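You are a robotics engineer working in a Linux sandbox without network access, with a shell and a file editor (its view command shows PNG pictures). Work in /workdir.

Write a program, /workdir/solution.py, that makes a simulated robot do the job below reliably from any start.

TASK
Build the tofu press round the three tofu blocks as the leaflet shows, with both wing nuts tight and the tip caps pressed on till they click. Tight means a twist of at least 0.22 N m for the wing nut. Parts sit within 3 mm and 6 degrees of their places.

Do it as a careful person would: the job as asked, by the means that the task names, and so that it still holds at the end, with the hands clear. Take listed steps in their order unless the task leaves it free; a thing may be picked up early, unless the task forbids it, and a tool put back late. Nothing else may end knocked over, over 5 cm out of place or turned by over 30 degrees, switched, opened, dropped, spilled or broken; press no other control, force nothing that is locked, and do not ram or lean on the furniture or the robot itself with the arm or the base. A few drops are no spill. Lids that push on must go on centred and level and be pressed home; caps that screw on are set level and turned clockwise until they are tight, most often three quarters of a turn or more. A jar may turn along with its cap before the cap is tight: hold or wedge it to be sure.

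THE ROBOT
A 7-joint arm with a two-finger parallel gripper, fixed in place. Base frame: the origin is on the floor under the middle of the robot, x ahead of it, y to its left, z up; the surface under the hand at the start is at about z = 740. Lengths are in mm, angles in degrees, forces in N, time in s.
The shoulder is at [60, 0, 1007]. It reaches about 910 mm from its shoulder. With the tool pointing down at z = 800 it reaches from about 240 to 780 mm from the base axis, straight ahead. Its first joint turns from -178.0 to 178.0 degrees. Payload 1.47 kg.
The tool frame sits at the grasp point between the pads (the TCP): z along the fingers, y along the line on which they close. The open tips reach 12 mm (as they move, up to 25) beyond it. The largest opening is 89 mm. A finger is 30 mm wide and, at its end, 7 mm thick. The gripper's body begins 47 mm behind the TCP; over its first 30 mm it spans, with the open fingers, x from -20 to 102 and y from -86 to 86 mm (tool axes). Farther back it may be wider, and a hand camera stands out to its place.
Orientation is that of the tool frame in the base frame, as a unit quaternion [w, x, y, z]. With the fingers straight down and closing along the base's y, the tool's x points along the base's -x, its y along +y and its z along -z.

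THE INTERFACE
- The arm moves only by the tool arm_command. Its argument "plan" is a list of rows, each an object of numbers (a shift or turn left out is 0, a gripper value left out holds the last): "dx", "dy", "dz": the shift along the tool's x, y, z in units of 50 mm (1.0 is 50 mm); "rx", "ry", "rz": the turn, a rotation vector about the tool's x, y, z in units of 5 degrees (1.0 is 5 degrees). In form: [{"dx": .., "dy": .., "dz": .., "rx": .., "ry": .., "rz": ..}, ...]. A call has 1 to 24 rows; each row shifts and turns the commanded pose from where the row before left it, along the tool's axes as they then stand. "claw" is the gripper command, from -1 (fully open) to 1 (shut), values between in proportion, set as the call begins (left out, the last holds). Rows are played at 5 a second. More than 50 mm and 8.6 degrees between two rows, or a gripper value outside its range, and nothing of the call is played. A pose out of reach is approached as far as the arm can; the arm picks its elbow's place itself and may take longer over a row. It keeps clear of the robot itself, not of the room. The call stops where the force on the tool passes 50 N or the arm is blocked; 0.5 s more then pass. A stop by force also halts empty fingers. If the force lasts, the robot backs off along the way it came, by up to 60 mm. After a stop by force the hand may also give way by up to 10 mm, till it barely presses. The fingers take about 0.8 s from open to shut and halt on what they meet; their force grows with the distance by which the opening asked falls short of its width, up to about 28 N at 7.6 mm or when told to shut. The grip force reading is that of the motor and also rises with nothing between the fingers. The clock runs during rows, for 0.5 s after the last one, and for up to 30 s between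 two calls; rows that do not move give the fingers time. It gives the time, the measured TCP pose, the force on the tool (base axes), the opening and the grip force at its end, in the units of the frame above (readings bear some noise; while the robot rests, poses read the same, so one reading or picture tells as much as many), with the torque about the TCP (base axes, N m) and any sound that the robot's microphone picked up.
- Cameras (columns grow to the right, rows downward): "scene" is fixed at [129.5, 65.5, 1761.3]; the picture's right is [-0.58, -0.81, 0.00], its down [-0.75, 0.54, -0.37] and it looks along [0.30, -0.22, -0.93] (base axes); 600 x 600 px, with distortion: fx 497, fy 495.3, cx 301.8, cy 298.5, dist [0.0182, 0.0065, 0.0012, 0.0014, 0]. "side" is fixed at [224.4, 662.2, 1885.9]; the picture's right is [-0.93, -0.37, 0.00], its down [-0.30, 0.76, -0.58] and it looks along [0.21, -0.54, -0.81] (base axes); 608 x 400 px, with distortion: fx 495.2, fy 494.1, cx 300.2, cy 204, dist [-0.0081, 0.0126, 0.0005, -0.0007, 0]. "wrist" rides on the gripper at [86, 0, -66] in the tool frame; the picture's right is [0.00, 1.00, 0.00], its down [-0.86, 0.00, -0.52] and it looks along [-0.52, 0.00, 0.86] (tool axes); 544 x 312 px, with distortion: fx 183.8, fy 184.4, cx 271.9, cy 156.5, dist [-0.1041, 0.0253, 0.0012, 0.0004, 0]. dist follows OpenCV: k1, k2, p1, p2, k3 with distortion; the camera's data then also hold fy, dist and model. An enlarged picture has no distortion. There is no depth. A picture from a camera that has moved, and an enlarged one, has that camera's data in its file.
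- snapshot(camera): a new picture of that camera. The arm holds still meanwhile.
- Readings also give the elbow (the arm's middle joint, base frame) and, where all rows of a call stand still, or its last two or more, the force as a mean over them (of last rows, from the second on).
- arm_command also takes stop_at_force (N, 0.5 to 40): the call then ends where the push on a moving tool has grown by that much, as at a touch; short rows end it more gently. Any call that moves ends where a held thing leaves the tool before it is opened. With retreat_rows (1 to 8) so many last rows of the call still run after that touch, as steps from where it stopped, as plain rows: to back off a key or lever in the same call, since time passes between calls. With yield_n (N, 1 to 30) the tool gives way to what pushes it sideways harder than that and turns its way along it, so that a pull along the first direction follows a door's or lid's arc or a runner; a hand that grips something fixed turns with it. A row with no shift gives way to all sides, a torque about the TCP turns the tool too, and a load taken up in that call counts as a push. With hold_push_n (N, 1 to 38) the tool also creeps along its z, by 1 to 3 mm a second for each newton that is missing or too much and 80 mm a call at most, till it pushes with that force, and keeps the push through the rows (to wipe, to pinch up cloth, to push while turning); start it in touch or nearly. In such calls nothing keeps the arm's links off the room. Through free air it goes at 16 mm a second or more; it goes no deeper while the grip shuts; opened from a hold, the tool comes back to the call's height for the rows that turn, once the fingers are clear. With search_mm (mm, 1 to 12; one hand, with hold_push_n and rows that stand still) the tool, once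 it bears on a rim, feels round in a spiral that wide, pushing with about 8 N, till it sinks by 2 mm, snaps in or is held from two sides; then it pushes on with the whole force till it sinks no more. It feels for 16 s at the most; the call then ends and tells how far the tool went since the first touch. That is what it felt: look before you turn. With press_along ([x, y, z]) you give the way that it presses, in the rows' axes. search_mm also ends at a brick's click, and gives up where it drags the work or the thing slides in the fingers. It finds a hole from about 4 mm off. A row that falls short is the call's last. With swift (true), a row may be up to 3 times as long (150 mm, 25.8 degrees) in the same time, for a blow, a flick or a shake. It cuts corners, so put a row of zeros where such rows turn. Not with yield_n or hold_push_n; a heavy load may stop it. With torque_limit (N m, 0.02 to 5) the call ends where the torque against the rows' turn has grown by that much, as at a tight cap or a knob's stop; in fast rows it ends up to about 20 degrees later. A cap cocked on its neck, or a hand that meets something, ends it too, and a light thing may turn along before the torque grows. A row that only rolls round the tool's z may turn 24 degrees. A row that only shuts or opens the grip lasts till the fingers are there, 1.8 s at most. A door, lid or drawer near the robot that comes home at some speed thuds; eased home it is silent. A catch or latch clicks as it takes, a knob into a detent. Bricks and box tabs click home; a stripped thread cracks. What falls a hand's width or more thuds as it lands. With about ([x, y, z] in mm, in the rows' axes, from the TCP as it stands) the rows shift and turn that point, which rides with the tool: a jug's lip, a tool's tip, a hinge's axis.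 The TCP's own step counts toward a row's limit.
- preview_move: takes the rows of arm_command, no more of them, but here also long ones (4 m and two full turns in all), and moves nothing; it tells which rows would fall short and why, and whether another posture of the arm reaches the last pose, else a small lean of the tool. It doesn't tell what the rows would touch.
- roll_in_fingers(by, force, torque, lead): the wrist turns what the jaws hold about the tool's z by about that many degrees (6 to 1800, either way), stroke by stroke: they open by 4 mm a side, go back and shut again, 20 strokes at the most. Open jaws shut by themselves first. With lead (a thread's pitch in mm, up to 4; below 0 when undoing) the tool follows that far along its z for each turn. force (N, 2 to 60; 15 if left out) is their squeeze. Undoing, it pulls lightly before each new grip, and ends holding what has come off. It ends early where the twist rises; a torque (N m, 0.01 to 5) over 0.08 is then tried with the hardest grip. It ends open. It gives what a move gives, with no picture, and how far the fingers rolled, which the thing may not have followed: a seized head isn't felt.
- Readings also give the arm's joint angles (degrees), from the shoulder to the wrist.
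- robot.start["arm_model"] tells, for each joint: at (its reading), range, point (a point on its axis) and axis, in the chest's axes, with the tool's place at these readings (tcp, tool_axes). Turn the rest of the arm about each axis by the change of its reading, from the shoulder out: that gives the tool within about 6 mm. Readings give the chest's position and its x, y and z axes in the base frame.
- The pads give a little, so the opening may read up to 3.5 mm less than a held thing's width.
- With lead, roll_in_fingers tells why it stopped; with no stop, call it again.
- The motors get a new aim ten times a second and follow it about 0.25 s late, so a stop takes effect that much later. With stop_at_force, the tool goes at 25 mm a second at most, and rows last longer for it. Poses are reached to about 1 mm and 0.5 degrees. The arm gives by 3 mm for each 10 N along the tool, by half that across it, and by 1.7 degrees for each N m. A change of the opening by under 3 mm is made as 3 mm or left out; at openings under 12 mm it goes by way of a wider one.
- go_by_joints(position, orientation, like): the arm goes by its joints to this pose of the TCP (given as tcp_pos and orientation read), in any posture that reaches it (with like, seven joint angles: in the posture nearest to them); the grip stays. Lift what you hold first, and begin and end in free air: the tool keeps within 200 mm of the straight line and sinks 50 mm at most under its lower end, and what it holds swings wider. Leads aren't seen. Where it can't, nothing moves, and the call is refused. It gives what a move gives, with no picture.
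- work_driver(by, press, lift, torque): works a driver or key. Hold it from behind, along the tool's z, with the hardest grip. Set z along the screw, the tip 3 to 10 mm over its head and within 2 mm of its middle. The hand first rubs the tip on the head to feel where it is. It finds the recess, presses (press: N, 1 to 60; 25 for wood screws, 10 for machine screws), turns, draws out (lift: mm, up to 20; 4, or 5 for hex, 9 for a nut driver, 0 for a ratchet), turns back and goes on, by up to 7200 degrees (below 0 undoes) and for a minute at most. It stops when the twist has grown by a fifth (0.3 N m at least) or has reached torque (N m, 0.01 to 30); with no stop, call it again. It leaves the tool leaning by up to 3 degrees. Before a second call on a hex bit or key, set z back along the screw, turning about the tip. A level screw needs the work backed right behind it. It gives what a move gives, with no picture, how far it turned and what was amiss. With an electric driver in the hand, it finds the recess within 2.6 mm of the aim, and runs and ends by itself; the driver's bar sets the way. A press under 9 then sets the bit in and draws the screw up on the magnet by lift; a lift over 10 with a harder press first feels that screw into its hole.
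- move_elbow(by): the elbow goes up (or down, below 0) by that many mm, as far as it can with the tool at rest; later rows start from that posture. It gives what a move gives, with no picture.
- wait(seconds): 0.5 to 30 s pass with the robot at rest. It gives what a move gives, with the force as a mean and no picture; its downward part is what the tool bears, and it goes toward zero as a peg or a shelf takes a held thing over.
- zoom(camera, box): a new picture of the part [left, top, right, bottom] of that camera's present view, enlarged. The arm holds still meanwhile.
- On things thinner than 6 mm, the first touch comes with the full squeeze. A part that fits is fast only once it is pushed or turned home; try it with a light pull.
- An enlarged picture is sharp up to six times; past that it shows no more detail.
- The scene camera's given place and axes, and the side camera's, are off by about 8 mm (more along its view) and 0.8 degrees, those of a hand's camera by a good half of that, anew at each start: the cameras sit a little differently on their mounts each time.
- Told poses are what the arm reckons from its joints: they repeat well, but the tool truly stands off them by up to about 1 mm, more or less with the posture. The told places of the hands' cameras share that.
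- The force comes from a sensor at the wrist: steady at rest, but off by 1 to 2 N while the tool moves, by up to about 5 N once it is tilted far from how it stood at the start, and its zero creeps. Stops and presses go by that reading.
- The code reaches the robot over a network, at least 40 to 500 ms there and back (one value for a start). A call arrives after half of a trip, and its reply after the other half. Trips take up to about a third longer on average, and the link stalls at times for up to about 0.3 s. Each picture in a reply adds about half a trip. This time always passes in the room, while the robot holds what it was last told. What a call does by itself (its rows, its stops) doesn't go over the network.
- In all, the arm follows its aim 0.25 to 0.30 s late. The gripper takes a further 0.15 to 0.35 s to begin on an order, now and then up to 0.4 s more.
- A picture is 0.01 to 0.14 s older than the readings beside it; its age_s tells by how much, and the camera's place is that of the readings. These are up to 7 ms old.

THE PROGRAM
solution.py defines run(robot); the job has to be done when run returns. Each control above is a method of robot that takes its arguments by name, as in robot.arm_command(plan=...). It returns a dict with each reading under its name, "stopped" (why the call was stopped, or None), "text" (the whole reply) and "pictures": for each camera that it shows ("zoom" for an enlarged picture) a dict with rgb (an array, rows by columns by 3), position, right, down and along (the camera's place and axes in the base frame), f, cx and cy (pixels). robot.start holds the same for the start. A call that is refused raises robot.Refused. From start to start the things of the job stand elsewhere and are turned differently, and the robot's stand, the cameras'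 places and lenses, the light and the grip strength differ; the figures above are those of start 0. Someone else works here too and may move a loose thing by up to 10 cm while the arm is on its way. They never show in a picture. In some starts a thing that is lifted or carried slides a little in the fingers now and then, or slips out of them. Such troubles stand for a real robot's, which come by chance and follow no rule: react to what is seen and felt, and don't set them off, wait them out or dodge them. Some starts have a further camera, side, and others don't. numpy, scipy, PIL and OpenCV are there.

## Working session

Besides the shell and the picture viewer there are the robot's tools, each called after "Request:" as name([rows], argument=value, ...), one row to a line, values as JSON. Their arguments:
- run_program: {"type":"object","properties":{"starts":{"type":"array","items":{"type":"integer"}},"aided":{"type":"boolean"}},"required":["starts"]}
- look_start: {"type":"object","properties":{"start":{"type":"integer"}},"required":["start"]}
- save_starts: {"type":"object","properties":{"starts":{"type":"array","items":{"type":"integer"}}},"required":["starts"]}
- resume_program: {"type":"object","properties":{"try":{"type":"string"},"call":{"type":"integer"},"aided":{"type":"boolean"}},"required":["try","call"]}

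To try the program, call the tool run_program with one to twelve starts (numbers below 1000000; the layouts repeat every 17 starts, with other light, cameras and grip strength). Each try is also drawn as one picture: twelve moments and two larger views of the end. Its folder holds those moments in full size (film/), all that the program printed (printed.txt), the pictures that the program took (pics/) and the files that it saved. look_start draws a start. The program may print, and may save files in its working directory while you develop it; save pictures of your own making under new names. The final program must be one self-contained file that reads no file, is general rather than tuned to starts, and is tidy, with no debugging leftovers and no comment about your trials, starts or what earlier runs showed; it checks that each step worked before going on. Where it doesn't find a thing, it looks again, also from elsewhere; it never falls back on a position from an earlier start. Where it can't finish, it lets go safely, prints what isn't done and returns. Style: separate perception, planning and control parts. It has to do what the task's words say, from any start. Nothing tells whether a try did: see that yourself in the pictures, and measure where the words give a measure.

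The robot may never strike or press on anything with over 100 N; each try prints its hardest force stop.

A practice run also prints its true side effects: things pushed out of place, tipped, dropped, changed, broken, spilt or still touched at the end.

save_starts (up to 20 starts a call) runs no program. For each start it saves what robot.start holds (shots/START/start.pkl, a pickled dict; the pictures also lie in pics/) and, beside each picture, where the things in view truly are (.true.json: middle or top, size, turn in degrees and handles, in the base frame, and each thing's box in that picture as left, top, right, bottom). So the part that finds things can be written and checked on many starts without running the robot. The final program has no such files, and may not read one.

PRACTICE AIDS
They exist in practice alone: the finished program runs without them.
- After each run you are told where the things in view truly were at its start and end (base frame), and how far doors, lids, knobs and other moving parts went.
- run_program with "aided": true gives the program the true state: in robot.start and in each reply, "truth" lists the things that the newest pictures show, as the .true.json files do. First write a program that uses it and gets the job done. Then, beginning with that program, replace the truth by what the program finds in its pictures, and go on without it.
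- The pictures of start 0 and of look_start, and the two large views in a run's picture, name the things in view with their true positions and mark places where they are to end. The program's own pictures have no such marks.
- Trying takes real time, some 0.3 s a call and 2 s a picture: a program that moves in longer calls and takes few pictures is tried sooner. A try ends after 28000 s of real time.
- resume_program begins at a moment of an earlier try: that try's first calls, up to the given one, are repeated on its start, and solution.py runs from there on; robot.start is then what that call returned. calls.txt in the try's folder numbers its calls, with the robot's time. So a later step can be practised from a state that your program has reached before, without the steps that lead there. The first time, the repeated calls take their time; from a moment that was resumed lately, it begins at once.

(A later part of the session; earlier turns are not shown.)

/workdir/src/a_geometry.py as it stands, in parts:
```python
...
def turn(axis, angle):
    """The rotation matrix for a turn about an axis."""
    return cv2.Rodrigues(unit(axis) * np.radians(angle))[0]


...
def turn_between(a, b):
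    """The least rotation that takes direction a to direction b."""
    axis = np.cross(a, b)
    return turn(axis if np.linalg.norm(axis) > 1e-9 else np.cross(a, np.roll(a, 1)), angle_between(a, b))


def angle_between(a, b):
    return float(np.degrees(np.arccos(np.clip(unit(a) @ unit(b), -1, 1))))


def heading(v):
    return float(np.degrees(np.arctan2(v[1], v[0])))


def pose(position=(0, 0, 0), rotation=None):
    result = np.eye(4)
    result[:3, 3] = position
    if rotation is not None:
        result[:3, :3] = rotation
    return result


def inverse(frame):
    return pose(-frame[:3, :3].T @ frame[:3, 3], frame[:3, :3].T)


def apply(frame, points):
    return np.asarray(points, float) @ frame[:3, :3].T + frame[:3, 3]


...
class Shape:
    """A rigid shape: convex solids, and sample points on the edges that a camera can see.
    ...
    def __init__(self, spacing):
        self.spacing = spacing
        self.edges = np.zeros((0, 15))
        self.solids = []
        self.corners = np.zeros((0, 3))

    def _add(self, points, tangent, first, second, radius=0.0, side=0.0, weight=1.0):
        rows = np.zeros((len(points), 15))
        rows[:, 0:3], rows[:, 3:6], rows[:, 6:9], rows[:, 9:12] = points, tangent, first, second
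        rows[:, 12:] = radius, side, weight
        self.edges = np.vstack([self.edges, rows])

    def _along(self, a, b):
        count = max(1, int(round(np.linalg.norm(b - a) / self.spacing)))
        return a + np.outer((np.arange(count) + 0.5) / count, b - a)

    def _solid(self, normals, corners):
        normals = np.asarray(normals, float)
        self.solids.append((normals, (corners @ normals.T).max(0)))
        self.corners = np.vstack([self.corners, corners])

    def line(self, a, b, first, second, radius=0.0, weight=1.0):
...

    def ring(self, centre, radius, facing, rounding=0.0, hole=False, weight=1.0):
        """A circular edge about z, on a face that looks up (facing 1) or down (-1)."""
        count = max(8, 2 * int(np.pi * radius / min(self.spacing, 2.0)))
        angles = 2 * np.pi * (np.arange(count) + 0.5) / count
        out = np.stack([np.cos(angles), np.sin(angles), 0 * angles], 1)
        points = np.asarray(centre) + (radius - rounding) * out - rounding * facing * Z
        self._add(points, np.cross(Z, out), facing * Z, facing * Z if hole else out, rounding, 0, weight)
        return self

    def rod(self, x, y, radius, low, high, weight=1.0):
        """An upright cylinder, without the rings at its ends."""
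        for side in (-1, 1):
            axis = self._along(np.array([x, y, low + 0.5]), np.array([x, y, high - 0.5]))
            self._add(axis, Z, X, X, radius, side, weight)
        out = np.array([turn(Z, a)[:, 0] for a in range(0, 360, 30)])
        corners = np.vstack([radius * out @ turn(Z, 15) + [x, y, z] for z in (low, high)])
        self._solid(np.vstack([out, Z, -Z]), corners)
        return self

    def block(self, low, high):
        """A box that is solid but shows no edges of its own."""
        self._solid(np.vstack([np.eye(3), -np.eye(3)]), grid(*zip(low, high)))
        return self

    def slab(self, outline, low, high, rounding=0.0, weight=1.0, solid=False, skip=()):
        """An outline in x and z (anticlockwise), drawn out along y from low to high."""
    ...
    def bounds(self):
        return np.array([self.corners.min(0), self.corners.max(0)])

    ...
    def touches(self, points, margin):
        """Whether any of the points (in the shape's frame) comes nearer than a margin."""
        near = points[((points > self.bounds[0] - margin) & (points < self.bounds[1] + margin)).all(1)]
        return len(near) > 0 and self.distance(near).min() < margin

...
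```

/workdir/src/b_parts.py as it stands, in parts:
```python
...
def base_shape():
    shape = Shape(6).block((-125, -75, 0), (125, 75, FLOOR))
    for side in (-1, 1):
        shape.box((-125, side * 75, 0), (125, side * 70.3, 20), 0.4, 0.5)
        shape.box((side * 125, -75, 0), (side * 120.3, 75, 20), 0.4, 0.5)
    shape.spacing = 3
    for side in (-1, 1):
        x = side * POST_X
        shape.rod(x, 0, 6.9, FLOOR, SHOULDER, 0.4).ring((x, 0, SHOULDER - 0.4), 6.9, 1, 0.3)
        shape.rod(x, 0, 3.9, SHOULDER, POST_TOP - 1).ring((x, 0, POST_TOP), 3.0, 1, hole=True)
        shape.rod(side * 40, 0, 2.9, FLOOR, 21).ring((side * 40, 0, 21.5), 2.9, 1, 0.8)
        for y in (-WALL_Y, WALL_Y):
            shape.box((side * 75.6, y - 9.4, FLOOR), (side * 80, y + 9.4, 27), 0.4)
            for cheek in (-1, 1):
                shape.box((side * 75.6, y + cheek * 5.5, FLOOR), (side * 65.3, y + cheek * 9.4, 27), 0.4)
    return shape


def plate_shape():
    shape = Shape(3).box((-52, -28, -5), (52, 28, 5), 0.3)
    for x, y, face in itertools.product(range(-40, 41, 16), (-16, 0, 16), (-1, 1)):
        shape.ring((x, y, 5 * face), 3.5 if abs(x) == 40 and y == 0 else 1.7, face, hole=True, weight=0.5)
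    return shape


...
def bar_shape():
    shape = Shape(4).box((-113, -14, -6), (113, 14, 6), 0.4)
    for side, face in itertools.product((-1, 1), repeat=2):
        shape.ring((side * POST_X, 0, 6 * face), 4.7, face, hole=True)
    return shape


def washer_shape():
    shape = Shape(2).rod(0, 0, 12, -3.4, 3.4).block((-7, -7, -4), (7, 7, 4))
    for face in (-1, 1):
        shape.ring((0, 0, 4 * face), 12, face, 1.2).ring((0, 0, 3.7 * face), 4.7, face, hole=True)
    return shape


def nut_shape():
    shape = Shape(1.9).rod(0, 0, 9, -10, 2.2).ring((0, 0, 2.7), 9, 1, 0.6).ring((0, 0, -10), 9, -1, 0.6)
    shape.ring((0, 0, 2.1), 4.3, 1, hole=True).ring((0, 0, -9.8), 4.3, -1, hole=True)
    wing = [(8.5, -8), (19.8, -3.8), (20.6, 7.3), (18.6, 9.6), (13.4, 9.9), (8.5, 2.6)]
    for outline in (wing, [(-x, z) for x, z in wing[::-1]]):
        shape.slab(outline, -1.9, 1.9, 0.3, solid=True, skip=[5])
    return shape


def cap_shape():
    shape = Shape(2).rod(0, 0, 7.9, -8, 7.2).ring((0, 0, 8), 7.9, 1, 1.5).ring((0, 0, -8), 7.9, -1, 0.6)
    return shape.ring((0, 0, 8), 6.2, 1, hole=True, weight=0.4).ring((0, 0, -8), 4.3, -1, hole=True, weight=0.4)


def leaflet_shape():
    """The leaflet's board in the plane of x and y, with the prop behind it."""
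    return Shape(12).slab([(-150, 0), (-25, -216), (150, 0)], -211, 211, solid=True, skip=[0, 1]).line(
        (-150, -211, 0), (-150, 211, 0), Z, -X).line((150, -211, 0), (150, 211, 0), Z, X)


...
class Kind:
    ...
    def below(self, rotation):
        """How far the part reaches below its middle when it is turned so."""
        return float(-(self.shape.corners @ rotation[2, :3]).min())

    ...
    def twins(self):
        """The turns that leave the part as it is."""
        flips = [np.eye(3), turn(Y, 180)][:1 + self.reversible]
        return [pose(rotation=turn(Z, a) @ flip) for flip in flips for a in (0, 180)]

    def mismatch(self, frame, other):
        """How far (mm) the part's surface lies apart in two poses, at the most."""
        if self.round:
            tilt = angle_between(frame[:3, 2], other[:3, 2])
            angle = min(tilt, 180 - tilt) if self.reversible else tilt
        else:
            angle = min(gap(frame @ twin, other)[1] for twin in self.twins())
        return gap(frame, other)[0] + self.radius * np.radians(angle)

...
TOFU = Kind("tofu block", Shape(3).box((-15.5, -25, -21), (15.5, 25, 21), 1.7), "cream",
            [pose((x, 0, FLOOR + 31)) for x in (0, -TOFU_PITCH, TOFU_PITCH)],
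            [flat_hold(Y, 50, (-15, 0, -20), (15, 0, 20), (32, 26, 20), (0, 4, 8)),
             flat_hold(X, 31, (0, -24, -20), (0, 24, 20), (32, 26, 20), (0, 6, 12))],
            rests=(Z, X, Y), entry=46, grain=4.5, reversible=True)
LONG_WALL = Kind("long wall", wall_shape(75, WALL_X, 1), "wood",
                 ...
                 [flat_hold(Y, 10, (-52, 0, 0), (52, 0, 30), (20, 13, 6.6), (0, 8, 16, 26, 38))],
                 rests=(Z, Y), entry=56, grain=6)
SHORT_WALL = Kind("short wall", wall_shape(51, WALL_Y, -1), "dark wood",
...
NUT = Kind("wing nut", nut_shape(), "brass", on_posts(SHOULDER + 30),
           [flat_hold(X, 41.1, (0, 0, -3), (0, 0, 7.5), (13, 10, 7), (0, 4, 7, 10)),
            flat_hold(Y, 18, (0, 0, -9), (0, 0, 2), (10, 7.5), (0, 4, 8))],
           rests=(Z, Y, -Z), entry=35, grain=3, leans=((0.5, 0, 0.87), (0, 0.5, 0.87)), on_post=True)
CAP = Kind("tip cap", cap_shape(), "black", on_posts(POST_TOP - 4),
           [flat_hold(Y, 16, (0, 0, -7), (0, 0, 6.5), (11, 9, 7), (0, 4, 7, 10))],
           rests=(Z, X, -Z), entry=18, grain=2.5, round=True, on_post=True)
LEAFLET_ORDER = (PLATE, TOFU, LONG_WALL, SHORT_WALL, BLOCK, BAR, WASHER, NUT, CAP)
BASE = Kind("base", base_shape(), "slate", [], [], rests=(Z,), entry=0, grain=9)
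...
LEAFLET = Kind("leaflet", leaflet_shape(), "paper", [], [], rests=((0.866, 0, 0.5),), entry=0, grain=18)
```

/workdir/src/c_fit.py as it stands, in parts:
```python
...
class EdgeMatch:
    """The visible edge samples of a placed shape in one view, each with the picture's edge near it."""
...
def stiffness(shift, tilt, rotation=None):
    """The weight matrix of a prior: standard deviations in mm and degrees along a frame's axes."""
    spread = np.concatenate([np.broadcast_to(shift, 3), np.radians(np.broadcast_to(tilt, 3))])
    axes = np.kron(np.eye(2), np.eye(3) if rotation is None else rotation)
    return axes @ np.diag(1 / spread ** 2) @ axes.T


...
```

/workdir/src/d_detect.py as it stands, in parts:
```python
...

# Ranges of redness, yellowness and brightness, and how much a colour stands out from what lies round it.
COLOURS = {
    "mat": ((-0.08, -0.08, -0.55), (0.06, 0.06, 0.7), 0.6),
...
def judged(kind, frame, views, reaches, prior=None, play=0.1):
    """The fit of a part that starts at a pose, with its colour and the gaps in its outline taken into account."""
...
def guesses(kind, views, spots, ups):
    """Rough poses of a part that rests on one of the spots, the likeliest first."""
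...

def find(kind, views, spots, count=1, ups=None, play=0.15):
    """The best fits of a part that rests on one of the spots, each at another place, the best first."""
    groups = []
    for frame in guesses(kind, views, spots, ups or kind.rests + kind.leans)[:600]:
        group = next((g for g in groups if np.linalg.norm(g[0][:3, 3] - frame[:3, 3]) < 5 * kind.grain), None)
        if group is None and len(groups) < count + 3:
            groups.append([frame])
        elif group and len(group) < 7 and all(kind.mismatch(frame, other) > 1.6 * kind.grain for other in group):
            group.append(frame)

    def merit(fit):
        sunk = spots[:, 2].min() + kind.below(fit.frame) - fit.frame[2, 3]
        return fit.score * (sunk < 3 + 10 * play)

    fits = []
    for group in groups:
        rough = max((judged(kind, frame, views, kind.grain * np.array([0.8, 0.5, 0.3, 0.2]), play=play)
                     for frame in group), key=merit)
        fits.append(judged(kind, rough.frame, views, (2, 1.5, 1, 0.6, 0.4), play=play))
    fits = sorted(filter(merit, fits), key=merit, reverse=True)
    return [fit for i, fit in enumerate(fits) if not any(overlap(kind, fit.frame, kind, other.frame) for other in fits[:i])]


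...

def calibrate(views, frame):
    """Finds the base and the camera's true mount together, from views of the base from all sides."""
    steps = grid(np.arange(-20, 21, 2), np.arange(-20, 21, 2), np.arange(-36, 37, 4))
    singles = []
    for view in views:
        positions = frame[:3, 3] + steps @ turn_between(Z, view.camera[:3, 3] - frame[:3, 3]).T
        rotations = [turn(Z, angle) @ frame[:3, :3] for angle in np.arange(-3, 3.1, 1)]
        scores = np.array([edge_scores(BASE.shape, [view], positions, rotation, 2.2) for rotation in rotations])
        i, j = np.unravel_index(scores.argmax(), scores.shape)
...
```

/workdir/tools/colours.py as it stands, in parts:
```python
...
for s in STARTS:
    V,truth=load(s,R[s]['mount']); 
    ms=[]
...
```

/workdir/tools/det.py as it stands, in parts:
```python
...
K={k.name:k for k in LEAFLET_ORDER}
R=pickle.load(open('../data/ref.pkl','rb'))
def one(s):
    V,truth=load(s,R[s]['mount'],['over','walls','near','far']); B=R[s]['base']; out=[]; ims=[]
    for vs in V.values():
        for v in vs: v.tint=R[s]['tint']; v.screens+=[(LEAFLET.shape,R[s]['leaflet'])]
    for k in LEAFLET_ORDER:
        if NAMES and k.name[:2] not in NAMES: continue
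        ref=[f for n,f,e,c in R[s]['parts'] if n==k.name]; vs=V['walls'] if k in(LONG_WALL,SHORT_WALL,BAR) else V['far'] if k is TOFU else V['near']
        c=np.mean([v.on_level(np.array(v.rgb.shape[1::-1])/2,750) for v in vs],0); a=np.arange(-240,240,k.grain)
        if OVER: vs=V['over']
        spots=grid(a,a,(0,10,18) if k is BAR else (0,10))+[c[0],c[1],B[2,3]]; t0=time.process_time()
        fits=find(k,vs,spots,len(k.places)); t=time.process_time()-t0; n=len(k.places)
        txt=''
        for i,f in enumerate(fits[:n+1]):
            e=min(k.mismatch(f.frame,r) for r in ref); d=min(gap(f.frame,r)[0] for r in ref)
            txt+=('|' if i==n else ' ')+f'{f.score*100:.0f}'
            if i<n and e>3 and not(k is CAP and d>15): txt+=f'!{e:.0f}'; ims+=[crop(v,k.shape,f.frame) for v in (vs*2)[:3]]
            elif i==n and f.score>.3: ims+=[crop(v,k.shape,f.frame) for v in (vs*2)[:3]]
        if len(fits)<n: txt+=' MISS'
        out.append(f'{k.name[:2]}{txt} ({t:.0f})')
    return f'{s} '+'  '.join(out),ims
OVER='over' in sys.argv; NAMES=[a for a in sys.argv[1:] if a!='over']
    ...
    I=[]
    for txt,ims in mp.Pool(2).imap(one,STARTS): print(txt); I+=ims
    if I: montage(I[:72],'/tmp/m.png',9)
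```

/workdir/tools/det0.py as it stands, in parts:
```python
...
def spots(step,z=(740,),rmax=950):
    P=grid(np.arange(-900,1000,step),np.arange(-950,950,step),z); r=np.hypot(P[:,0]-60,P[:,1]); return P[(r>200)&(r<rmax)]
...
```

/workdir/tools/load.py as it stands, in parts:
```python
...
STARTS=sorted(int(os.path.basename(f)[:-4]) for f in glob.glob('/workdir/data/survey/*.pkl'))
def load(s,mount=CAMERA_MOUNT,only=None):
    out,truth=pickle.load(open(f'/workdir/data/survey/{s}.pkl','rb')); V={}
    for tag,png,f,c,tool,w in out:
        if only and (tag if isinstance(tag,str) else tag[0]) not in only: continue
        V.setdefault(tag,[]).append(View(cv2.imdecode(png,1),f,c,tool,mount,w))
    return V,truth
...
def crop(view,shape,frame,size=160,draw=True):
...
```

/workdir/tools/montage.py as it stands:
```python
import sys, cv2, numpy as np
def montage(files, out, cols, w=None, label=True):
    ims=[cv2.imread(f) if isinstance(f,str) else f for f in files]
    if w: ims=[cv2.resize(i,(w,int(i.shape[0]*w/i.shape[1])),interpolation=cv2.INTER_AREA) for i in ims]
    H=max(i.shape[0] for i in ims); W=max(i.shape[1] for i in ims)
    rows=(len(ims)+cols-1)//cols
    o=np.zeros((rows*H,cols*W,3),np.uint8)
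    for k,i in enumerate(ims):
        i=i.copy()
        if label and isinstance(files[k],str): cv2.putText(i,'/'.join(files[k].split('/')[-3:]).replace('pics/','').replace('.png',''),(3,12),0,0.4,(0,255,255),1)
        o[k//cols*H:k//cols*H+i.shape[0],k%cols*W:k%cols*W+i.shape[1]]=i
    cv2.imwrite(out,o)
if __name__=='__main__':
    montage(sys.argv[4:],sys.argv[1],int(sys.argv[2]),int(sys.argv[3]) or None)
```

View /tmp/m.png

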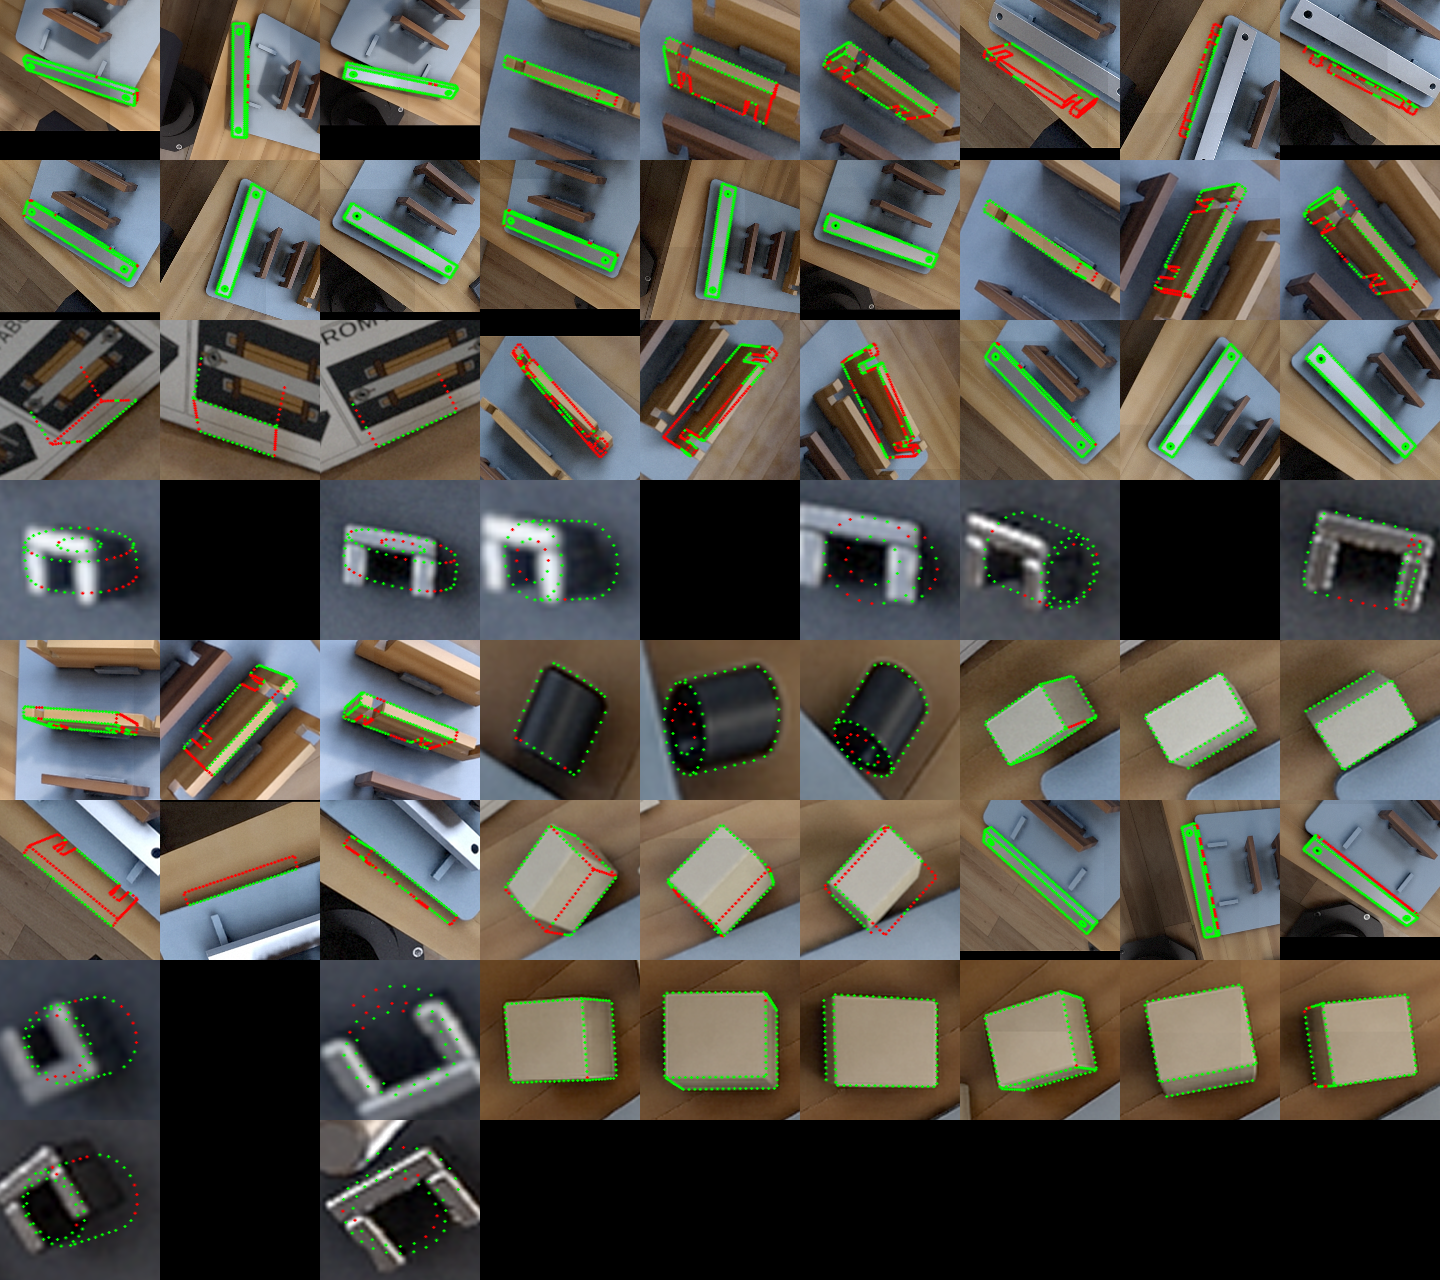

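```bash
cd /workdir && python3 - <<'E'
s=open('src/d_detect.py').read()
a=s.index('def find('); b=s.index('def calibrate')
s=s[:a]+'''def polished(kind, frame, views, floor, play=0.1):
    """The best fit near a pose. Tilted starts get it out of false matches; nothing sinks below the floor."""
    def merit(fit):
        return fit.score * (fit.frame[2, 3] - kind.below(fit.frame) > floor - 3 - 10 * play)

    best = judged(kind, frame, views, (2.5, 1.5, 1, 0.6), play=play)
    turns = [turn(axis, angle) for axis in (X, Y) for angle in (-15, 15)] + [turn(Y, 180)] * (not kind.reversible)
    for _ in range(3 if kind.places else 0):
        other = max((judged(kind, best.frame @ pose(rotation=rotation), views, (3, 2, 1.5, 1, 0.6), play=play)
                     for rotation in turns), key=merit)
        if merit(other) < merit(best) + 0.005:
            break
        best = other
    best = judged(kind, best.frame, views, (0.6, 0.4, 0.3), play=play)
    best.looks *= merit(best) > 0
    return best


def find(kind, views, spots, count=1, known=(), play=0.15):
    """Good fits of up to so many parts that rest on the spots, apart from the known things."""
    frames, fits = guesses(kind, views, spots, kind.rests + kind.leans)[:900], []

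    def is_free(frame):
        things = list(known) + [(kind.shape, fit.frame) for fit in fits]
        return not any(overlap(kind.shape, frame, shape, place) for shape, place in things)

    for _ in range(count + 7):
        frames = list(itertools.dropwhile(lambda frame: not is_free(frame), frames))
        if not frames or sum(fit.score > SURE for fit in fits) >= count:
            break
        group, rest = [], []
        for frame in frames:
            if np.linalg.norm(frame[:3, 3] - frames[0][:3, 3]) > 5 * kind.grain:
                rest.append(frame)
            elif len(group) < 8 and all(kind.mismatch(frame, other) > 1.4 * kind.grain for other in group):
                group.append(frame)
        frames, reaches = rest, kind.grain * np.array([0.8, 0.6, 0.4, 0.25])
        rough = max((judged(kind, frame, views, reaches, (frame, stiffness(kind.grain + 5 * play, 15)), play)
                     for frame in group), key=lambda fit: fit.score)
        fit = polished(kind, rough.frame, views, spots[:, 2].min(), play) if rough.score > GOOD / 3 else rough
        if fit.score > GOOD and is_free(fit.frame):
            fits.append(fit)
    return sorted(fits, key=lambda fit: -fit.score)[:count]


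def overlap(shape, frame, other, place):
    """Whether two things would stand in one another."""
    between = inverse(place) @ frame
    return any(b.touches(apply(into, np.vstack([a.skin, a.cores])), -3.0)
               for a, b, into in ((shape, other, between), (other, shape, inverse(between))))


'''+s[b:]
s=s.replace('''
# Ranges of redness''','''
GOOD, SURE = 0.36, 0.48

# Ranges of redness''')
open('src/d_detect.py','w').write(s)
s=open('src/a_geometry.py').read()
s=s.replace("        self.corners = np.zeros((0, 3))\n","        self.corners, self.cores = np.zeros((2, 0, 3))\n")
s=s.replace("        self.corners = np.vstack([self.corners, corners])\n","        self.corners, self.cores = np.vstack([self.corners, corners]), np.vstack([self.cores, corners.mean(0)])\n")
open('src/a_geometry.py','w').write(s)
s=open('src/b_parts.py').read()
s=s.replace("entry=46, grain=4.5,","entry=46, grain=4.5, leans=((0.35, 0, 0.94), (0, 0.25, 0.97)),")
s=s.replace("entry=56, grain=6)","entry=56, grain=5)")
open('src/b_parts.py','w').write(s)
s=open('tools/det.py').read()
s=s.replace("load(s,R[s]['mount'],['over','walls','near','far'])","load(s,R[s]['mount'])").replace("find(k,vs,spots,len(k.places))","find(k,vs,spots,len(k.places),[(BASE.shape,B),(LEAFLET.shape,R[s]['leaflet'])])")
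a=s.index("            txt+=('|'"); b=s.index("        if len(fits)<n")
s=s[:a]+'''            txt+=f' {f.score*100:.0f}'
            cv=[V[t] for t in V if t[0]=='close' and np.linalg.norm(t[2]-f.frame[:3,3])<6]
            if d>3 and k is not CAP: txt+=f'!!{d:.0f}'
            if cv and len(cv[0])>1:
                g=polished(k,f.frame,cv[0],B[2,3]); e=k.mismatch(f.frame,g.frame); txt+=f'>{g.score*100:.0f}'+(f'!{e:.0f}' if e>3 else ''); OUT.append((k.name,g.frame,g.score,[t for t in V if V[t] is cv[0]][0]))
                if e>4 or g.score<.45 or (k is CAP and g.frame[2,2]<.5): ims+=[crop(v,k.shape,g.frame,200,dr) for v,dr in zip(cv[0]*2,(1,1,0,0))]
'''+s[b:]
s=s.replace("out=[]; ims=[]","out=[]; ims=[]; OUT=[]").replace("'.join(out),ims","'.join(out),ims,OUT").replace("for txt,ims in mp.Pool(2).imap(one,STARTS): print(txt); I+=ims","C={}\n    for s,(txt,ims,o) in zip(STARTS,mp.Pool(2).imap(one,STARTS)): print(txt); I+=ims; C[s]=o\n    if not NAMES: pickle.dump(C,open('../data/close.pkl','wb'))").replace("I[:72],'/tmp/m.png',9","I[:64],'/tmp/m.png',8")
open('tools/det.py','w').write(s)
E
cd tools && time python3 det.py
```

```text
17 dr 71>70 (0)  to 73>62 67>64 66>65 (3)  lo 61 58>62 (5)  sh 59 59>57 (3)  pr 56>52 (1)  cr 63>59!3 (3)  ny 65>62!8 64>59 (1)  wi 60>59 59>60 (2)  ti 65>68 62 (1)
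18 dr 79>74 (1)  to 69>65 68>66 65>61 (4)  lo 60>66 58 (6)  sh 57>59!3 55 (4)  pr MISS (4)  cr 63>80!15 (3)  ny 70>62 68>57 (2)  wi 64>64 63>59 (3)  ti 56>65 50 (2)
19 dr 79>85 (0)  to 72>65 71>67 65>62 (3)  lo 68 64>70 (5)  sh 63>63 63 (3)  pr 56>62 (1)  cr 69>73!6 (3)  ny 75>68 70>64 (1)  wi 65>61 62>60 (2)  ti 69>70 67 (1)
20 dr 72>74 (1)  to 73>59 66>63 66>60 (3)  lo 63 57>63 (5)  sh 60>61 60 (3)  pr 55>52 (2)  cr 68>74!11 (3)  ny 75>66 66>54 (2)  wi 66>61 65>58 (4)  ti 62>66 53 (2)
21 dr 72>76 (1)  to 67>63 65>62 64>66 (3)  lo 64 59>62 (5)  sh 56>56 54 (3)  pr 55>49 (2)  cr 60 (2)  ny 72>66 68>63 (3)  wi 61>63 61>61 (3)  ti 65>71 53 (2)
22 dr 69>66 (1)  to 64>60 63>57 60>62 (4)  lo 58 58>56 (5)  sh 55 55>59 (4)  pr 55>51 (2)  cr 65>64!4 (2)  ny 69>64 63>58 (2)  wi 61>60 58>59 (3)  ti 60>62 49 (2)
23 dr 70>79 (1)  to 73>70 71>65 67>64 (4)  lo 60 59>57 (5)  sh 54 53>58 (3)  pr 53>55 (2)  cr 71>66 (2)  ny 66>58 64>60 (2)  wi 59>59 58>62 (3)  ti 65 62>62 (2)
24 dr 71>80 (1)  to 74>65 72>69 71>68 (3)  lo 64 61>65 (6)  sh 65 63>69 (4)  pr 63>60 (2)  cr 71>69!4 (3)  ny 74>67 68>65 (2)  wi 67>64 60>66 (5)  ti 52>49!34 50 (2)
25 dr 67>75 (1)  to 68>61 63>61 58>62 (3)  lo 63 62>64 (6)  sh 54 53>54 (3)  pr 53>58 (2)  cr 42>54!9 (5)  ny 66>59 66>61 (2)  wi 64>59 59>61 (3)  ti 65>67 61 (2)
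26 dr 70>84 (1)  to 77>43 74>65 67>67 (3)  lo 61 57>65 (5)  sh 60>61 59 (3)  pr 55>56 (2)  cr 70>67!15 (2)  ny 76>70 69>65 (3)  wi 71>64 66>65 (3)  ti 63>57 62 (2)
28 dr 81>80 (1)  to 80>72 75>70 70>67 (3)  lo 64 61>62 (4)  sh 57>59 49 (3)  pr 57>56 (2)  cr 59>68 (2)  ny 70>66 68>66 (2)  wi 66>61 65>68 (2)  ti 64>67 60 (2)
29 dr 71>72 (1)  to 68>68 57>59 57>57 (4)  lo 57>61 57 (5)  sh 56 53>58 (4)  pr 58>57 (2)  cr 68>65 (3)  ny 67>59 64>57 (2)  wi 65>64 47>53 (5)  ti 64>69 56 (2)
30 dr 75>67 (1)  to 65>64 64>62 63>57 (4)  lo 58 58>58 (5)  sh 56 50>51 (3)  pr 55>60 (2)  cr 44>60 (4)  ny 71>65 62>56 (2)  wi 60>61 51>57 (4)  ti 64>68 64 (2)
31 dr 82>82 (1)  to 80>72 74>72 65>70 (3)  lo 66 57>62 (5)  sh 64 62>67 (4)  pr 59>56 (2)  cr 69>78!18 (3)  ny 72>68 68>68!3 (3)  wi 65>61 44>56!4 (6)  ti 72 71>70 (2)
32 dr 84>84 (1)  to 78>72 77>69 72>68 (3)  lo 64 61>64 (4)  sh 62 56>58 (3)  pr 61>59 (2)  cr 73>68 (3)  ny 80>70 68>60 (2)  wi 67>64 44>44 (6)  ti 69>68 60 (2)
real	3m21.553s
user	6m34.510s
sys	0m4.234s
```

View /tmp/m.png

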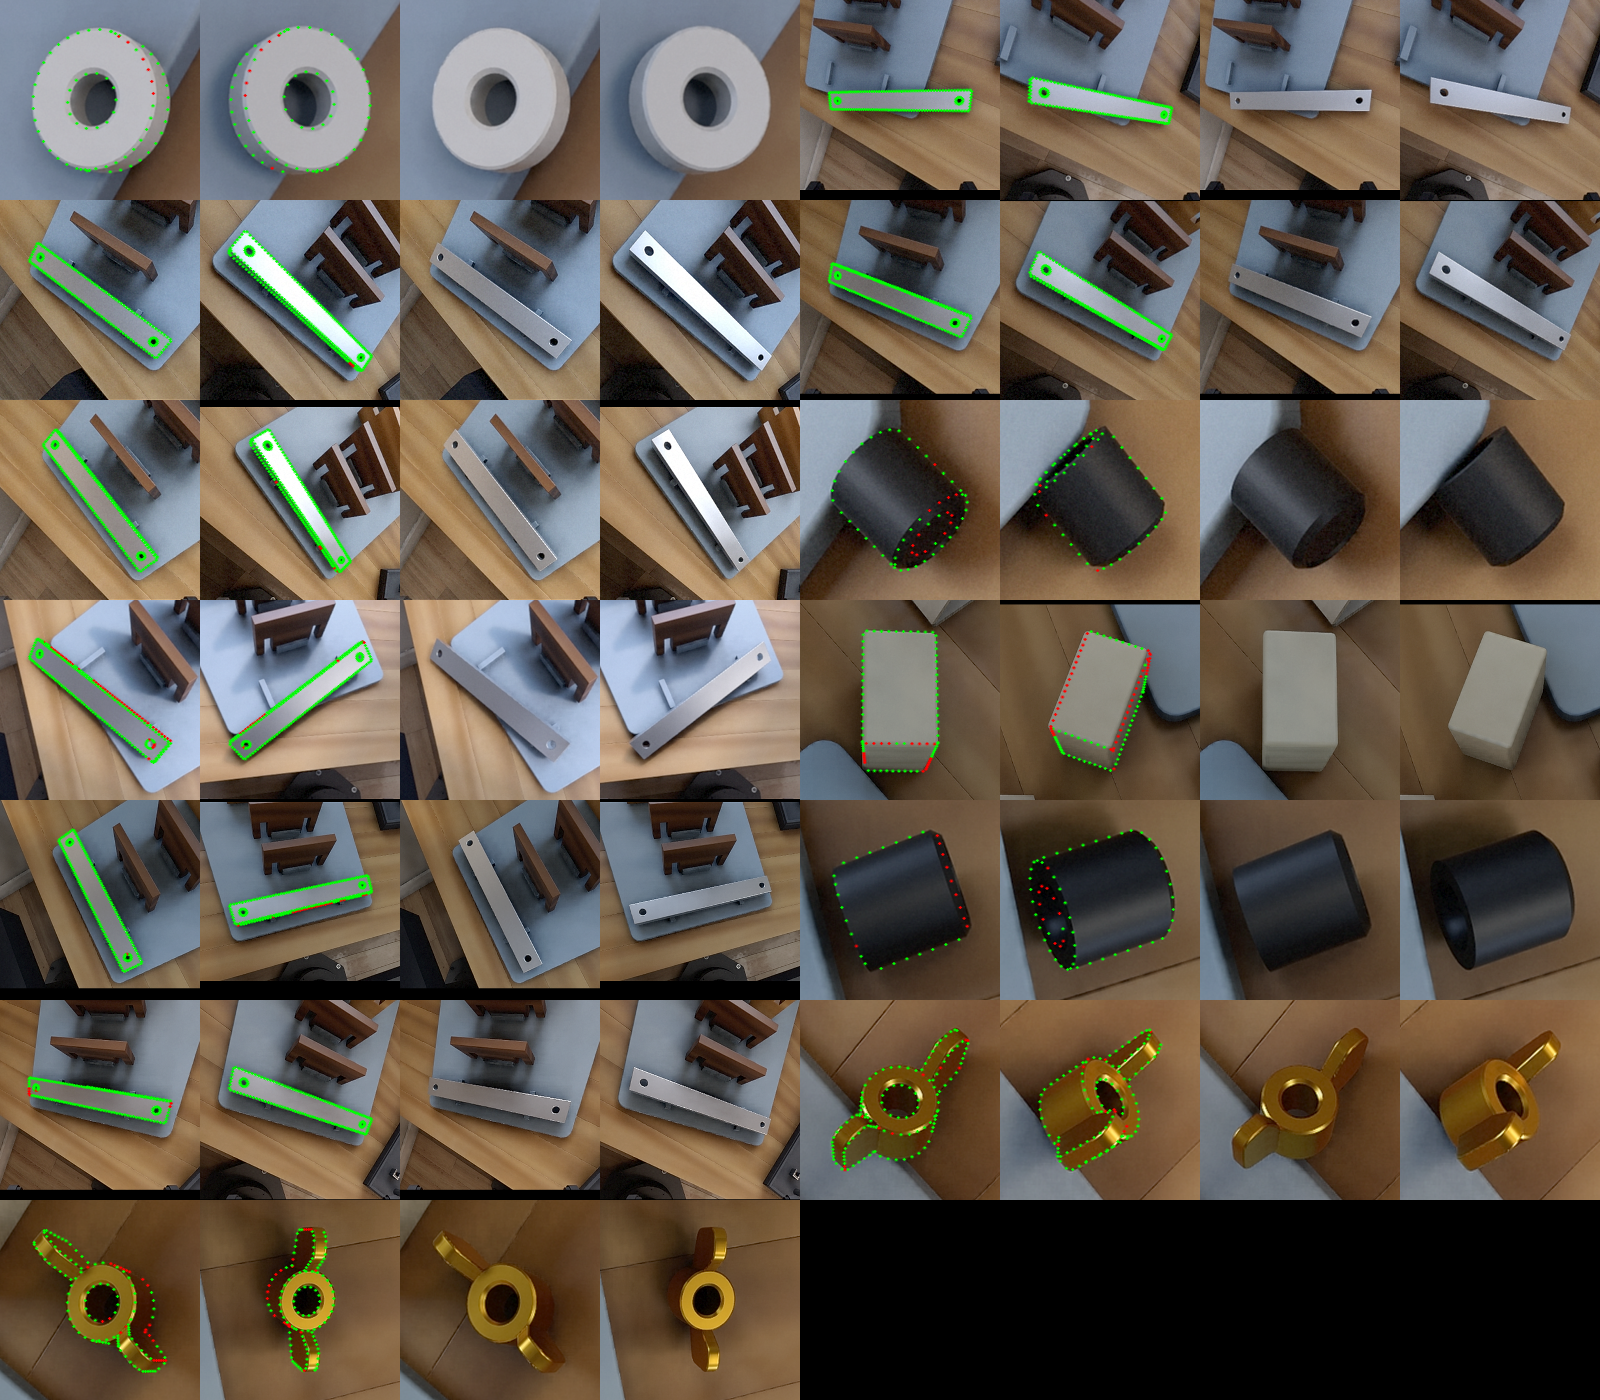

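```bash
cd /workdir && python3 - <<'E'
s=open('src/a_geometry.py').read()
a=s.index('    def ring('); b=s.index('        out = np.array([turn(Z, a)[:, 0] for a in range(0, 360, 30)])')
s=s[:a]+'''    def ring(self, centre, radius, first, second, rounding=0.0, weight=1.0):
        """A circular edge about z between two faces, given by their slopes (90 looks up, 0 outward)."""
        count = max(8, 2 * int(np.pi * radius / min(self.spacing, 2.0)))
        angles = 2 * np.pi * (np.arange(count) + 0.5) / count
        out = np.stack([np.cos(angles), np.sin(angles), 0 * angles], 1)
        a, b = (np.cos(slope) * out + np.sin(slope) * Z for slope in np.radians([first, second]))
        self._add(centre + radius * out - rounding * (a + b), np.cross(Z, out), a, b, rounding, 0, weight)
        return self

    def flank(self, x, y, radius, low, high, weight=1.0):
        """The outline of an upright round side."""
        for side in (-1, 1):
            self._add(self._along(np.array([x, y, low]), np.array([x, y, high])), Z, X, X, radius, side, weight)
        return self

    def rod(self, x, y, radius, low, high, weight=1.0):
        """An upright cylinder, without the rings at its ends."""
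        self.flank(x, y, radius, low + 0.5, high - 0.5, weight)
'''+s[b:]
open('src/a_geometry.py','w').write(s)
s=open('src/b_parts.py').read()
s=s.replace("6.9, 1, 0.3)","6.9, 90, 0, 0.3)").replace("3.0, 1, hole=True)","3.0, 90, 90)").replace("2.9, 1, 0.8)","2.9, 90, 0, 0.8)")
s=s.replace("1.7, face, hole=True, weight=0.5)","1.7, 90 * face, 90 * face, weight=0.5)").replace("4.7, face, hole=True)\n    return shape\n\n\ndef washer","4.7, 90 * face, 90 * face)\n    return shape\n\n\ndef washer")
a=s.index('def washer_shape'); b=s.index('def leaflet_shape')
s=s[:a]+'''def washer_shape():
    shape = Shape(2).rod(0, 0, 12, -3.2, 3.2).block((-7, -7, -4), (7, 7, 4))
    for face in (-1, 1):
        shape.ring((0, 0, 3 * face), 12, 45 * face, 0).ring((0, 0, 4 * face), 11, 90 * face, 45 * face)
        shape.ring((0, 0, 4 * face), 4.5, 90 * face, 90 * face)
    return shape


def nut_shape():
    shape = Shape(1.9).rod(0, 0, 9, -10, 2.2).ring((0, 0, 2.7), 9, 90, 0, 0.6).ring((0, 0, -10), 9, -90, 0, 0.6)
    shape.ring((0, 0, 2.1), 4.3, 90, 90).ring((0, 0, -9.8), 4.3, -90, -90)
    wing = [(8.5, -8), (19.8, -3.8), (20.6, 7.3), (18.6, 9.6), (13.4, 9.9), (8.5, 2.6)]
    for outline in (wing, [(-x, z) for x, z in wing[::-1]]):
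        shape.slab(outline, -1.9, 1.9, 0.3, solid=True, skip=[5])
    return shape


def cap_shape():
    """The closed end is chamfered and the open end is sharp; the outline there tells them apart."""
    shape = Shape(2).rod(0, 0, 7.9, -8, 6.6).block((-4.5, -4.5, 0), (4.5, 4.5, 8))
    shape.ring((0, 0, 6.5), 7.9, 45, 0).ring((0, 0, 8), 6.4, 90, 45).ring((0, 0, -8), 7.9, -90, 0)
    shape.flank(0, 0, 7.0, 7.3, 7.5, 3).flank(0, 0, 7.9, -7.5, -7.3, 3)
    return shape.ring((0, 0, -8), 6, -90, -90, weight=0.3)


'''+s[b:]
open('src/b_parts.py','w').write(s)
s=open('src/d_detect.py').read()
a=s.index('def polished('); b=s.index('def find(')
s=s[:a]+'''def merit(kind, fit, floor):
    """A fit's score, or 0 if the part would reach below the floor."""
    return fit.score * (fit.frame[2, 3] - kind.below(fit.frame) > floor)


def polished(kind, frame, views, floor, play=0.1):
    """The best fit near a pose. Tilted starts get it out of false matches; lying flat is favoured."""
    value = functools.partial(merit, kind, floor=floor - 3 - 10 * play)
    best = judged(kind, frame, views, (2.5, 1.5, 1, 0.6), play=play)
    turns = [turn(axis, angle) for axis in (X, Y) for angle in (-15, 15)] + [turn(Y, 180)] * (kind is CAP)
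    for _ in range(3 if kind.places else 0):
        other = max((judged(kind, best.frame @ pose(rotation=rotation), views, (3, 2, 1.5, 1, 0.6), play=play)
                     for rotation in turns), key=value)
        if value(other) < value(best) + 0.005:
            break
        best = other
    best = judged(kind, best.frame, views, (0.6, 0.4, 0.3), play=play)
    level = kind.levelled(best.frame)
    flat = judged(kind, level, views, (2.5, 1.5, 1, 0.6, 0.4, 0.3), (level, stiffness(10, (0.03, 0.03, 15))), play)
    best = flat if value(flat) > 0.94 * value(best) else best
    best.looks *= value(best) > 0
    return best


'''+s[b:]
s=s.replace('''    frames, fits = guesses(kind, views, spots, kind.rests + kind.leans)[:900], []
''','''    frames, fits, floor = guesses(kind, views, spots, kind.rests + kind.leans)[:900], [], spots[:, 2].min()
''').replace("for frame in group), key=lambda fit: fit.score)","for frame in group), key=lambda fit: merit(kind, fit, floor - 4 - 10 * play))").replace("views, spots[:, 2].min(), play)","views, floor, play)")
open('src/d_detect.py','w').write(s)
s=open('src/b_parts.py').read()
s=s.replace('''    def mismatch(self''','''    def levelled(self, frame):
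        """The nearest pose in which the part rests on a level face."""
        spins = [pose(rotation=turn(Z, heading(frame[2, :3])))] if self.round else []
        up = max(((frame @ twin)[:3, :3] @ rest for twin in self.twins() + spins for rest in self.rests), key=lambda v: v[2])
        return pose(frame[:3, 3], turn_between(up, Z) @ frame[:3, :3])

    def mismatch(self''')
open('src/b_parts.py','w').write(s)
E
cat > tools/resid.py <<'E'
from load import *
from d_detect import *
K={k.name:k for k in LEAFLET_ORDER}
R=pickle.load(open('../data/ref.pkl','rb')); C=pickle.load(open('../data/close.pkl','rb')); S={}; ims=[]
for s in STARTS:
    V,truth=load(s,R[s]['mount'],['close']); txt=''
    for n,f,sc,tag in C[s]:
        k=K[n]
        if sys.argv[1:] and n[:2] not in sys.argv[1:]: continue
        for v in V[tag]: v.tint=R[s]['tint']
        g=polished(k,f,V[tag],740); t=[t for t in truth if tuple(t['centre'])==tag[2]][0]; tilt=angle_between(g.frame[:3,2],Z)
        if abs(tilt-t.get('tilt',0))>1.5 or g.score<.5: txt+=f" {n[:2]} {g.score:.2f} tilt {tilt:.1f}/{t.get('tilt',0)}"; ims+=[crop(v,k.shape,g.frame,200) for v in V[tag]]
        if k is CAP: txt+=f" cap {g.score:.2f}/{judged(k,g.frame@pose(rotation=turn(Y,180)),V[tag],(1,.6,.4,.3)).score:.2f} t{tilt:.0f}"
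        S.setdefault((n,'dz'),[]).append(g.frame[2,3]-t['centre'][2]-R[s]['base'][2,3]+740)
        for v in V[tag]:
            m=EdgeMatch(k.shape,g.frame,v,.6); L=apply(inverse(g.frame),m.points)
            for p,o,off,su in zip(L,m.outline,m.offsets,m.support):
                if su<.3: continue
                r=np.hypot(*p[:2])
                if k.on_post and (r<9.2 or k.round): key=(round(r),round(abs(p[2]) if k.reversible else p[2]) if abs(p[2]-round(p[2]))<.02 or k is NUT or abs(p[2])>6 else 'side')
                else: key=tuple(np.abs(np.abs(p)-k.shape.bounds[1])<(1.8 if k is TOFU else .6))
                S.setdefault((n,str(np.array(key).tolist())+('o' if o else '')),[]).append(off)
    print(s,txt)
last=None
for (n,key),v in sorted(S.items()):
    if len(v)>60 or key=='dz': print(('\n'+n+':' if n!=last else ''),key.replace('True','1').replace('False','0').replace(' ',''),f'{np.median(v):.2f}~{np.std(v):.2f}',end=''); last=n
if ims: montage(ims[:48],'/tmp/m.png',8)
E
cd tools && time python3 resid.py
```

```text
17  cr 0.59 tilt 26.7/29 ti 0.73 tilt 180.0/0 cap 0.73/0.70 t180
18  cr 0.80 tilt 10.0/7 ny 0.50 tilt 0.0/0 ti 0.70 tilt 180.0/0 cap 0.70/0.67 t180
19  ny 0.62 tilt 43.6/47 ti 0.74 tilt 180.0/0 cap 0.74/0.71 t180
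20  cr 0.74 tilt 10.9/0 ny 0.61 tilt 41.2/45 ny 0.47 tilt 0.0/0 ti 0.72 tilt 180.0/0 cap 0.72/0.69 t180
21  pr 0.49 tilt 0.0/0 ti 0.73 tilt 180.0/0 cap 0.73/0.71 t180
22  ny 0.60 tilt 46.3/49 ti 0.65 tilt 180.0/0 cap 0.65/0.62 t180
23  ti 0.65 tilt 180.0/0 cap 0.65/0.62 t180
24  ti 0.46 tilt 90.0/90 cap 0.46/0.44 t90
25  cr 0.54 tilt 20.7/24 ti 0.71 tilt 180.0/0 cap 0.71/0.69 t180
26  to 0.43 tilt 2.5/0 sh 0.61 tilt 1.6/0 ny 0.62 tilt 33.2/37 cap 0.53/0.43 t90
28  ti 0.70 tilt 180.0/0 cap 0.70/0.68 t180
29  sh 0.58 tilt 1.6/0 ny 0.49 tilt 0.0/0 ti 0.72 tilt 180.0/0 cap 0.72/0.70 t180
30  cr 0.60 tilt 27.0/25 ny 0.60 tilt 38.7/43 ny 0.49 tilt 0.0/0 ti 0.72 tilt 180.0/0 cap 0.72/0.69 t180
31  ti 0.74 tilt 180.0/0 cap 0.74/0.71 t180
32  ny 0.63 tilt 39.4/43 wi 0.44 tilt 0.0/0 ti 0.74 tilt 180.0/0 cap 0.74/0.72 t180

cross bar: [0,0,1] -0.08~0.80 [0,1,1] 0.28~0.73 [0,1,1]o -0.03~0.43 [1,0,1]o 0.04~0.54 [1,1,0]o -0.12~0.73 dz -0.17~0.63
drain plate: [0,0,1] -0.03~0.31 [0,1,1] 0.22~0.25 [0,1,1]o 0.02~0.21 [1,0,1] 0.23~0.23 [1,0,1]o 0.01~0.23 [1,1,0]o -0.29~0.44 dz -0.26~0.24
long wall: [0,0,1] 0.60~0.64 [0,0,1]o -0.08~0.38 [0,1,0] 0.06~0.49 [0,1,0]o -0.13~0.41 [0,1,1] 0.16~0.33 [0,1,1]o 0.02~0.33 [1,0,1]o 0.06~0.34 [1,1,0]o -0.08~0.36 dz -1.01~0.50
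nylon washer: ['12','side']o 0.18~0.16 [11,4] 0.57~0.25 [11,4]o -0.02~0.12 [12,0]o 0.19~0.15 [12,3] -0.01~0.20 [12,3]o 0.15~0.17 [4,4] -0.20~0.22 [5,4] -0.20~0.22 dz -0.46~0.49
press block: [0,0,0]o -0.35~0.31 [0,0,1] 0.09~0.22 [0,0,1]o -0.20~0.19 [0,1,0] -0.09~0.45 [0,1,0]o 0.12~0.16 [0,1,1]o -0.07~0.19 [1,0,0] 0.06~0.50 [1,0,0]o 0.11~0.30 [1,0,1]o -0.02~0.38 [1,1,0]o -0.21~0.30 dz -0.37~0.39
short wall: [0,0,1]o -0.32~0.34 [0,1,0] 0.24~0.43 [0,1,0]o -0.01~0.35 [0,1,1] -0.06~0.27 [0,1,1]o -0.02~0.29 [1,0,1]o -0.03~0.23 [1,1,0] 0.29~0.17 [1,1,0]o -0.06~0.24 dz -0.73~0.22
tip cap: ['8','side']o -0.11~0.13 [6,-8] 0.06~0.25 [8,-7]o -0.07~0.11 [8,-8] -0.11~0.17 [8,-8]o 0.01~0.11 [8,6]o -0.10~0.09 dz -2.05~0.65
tofu block: [0,1,1] 0.41~0.27 [0,1,1]o 0.02~0.16 [1,0,1] 0.47~0.29 [1,0,1]o -0.00~0.14 [1,1,0] 0.36~0.36 [1,1,0]o 0.01~0.19 [1,1,1] 0.28~0.28 [1,1,1]o -0.10~0.18 dz -0.68~0.37
wing nut: [4,2] -0.05~0.27 [9,-10]o -0.02~0.13 [9,-1]o -0.11~0.25 [9,-3]o -0.12~0.25 [9,-5]o -0.25~0.27 [9,-7]o -0.34~0.28 [9,-9]o -0.10~0.28 [9,1]o -0.14~0.23 [9,2]o -0.02~0.18 [9,3] -0.13~0.31 [0,0,0] 0.01~0.25 [0,0,0]o -0.02~0.17 [0,0,1] -0.18~0.24 [0,0,1]o -0.02~0.16 [1,0,0] 0.19~0.31 [1,0,0]o 0.03~0.16 dz -0.79~0.34
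real	0m18.870s
user	0m18.611s
sys	0m0.220s
```

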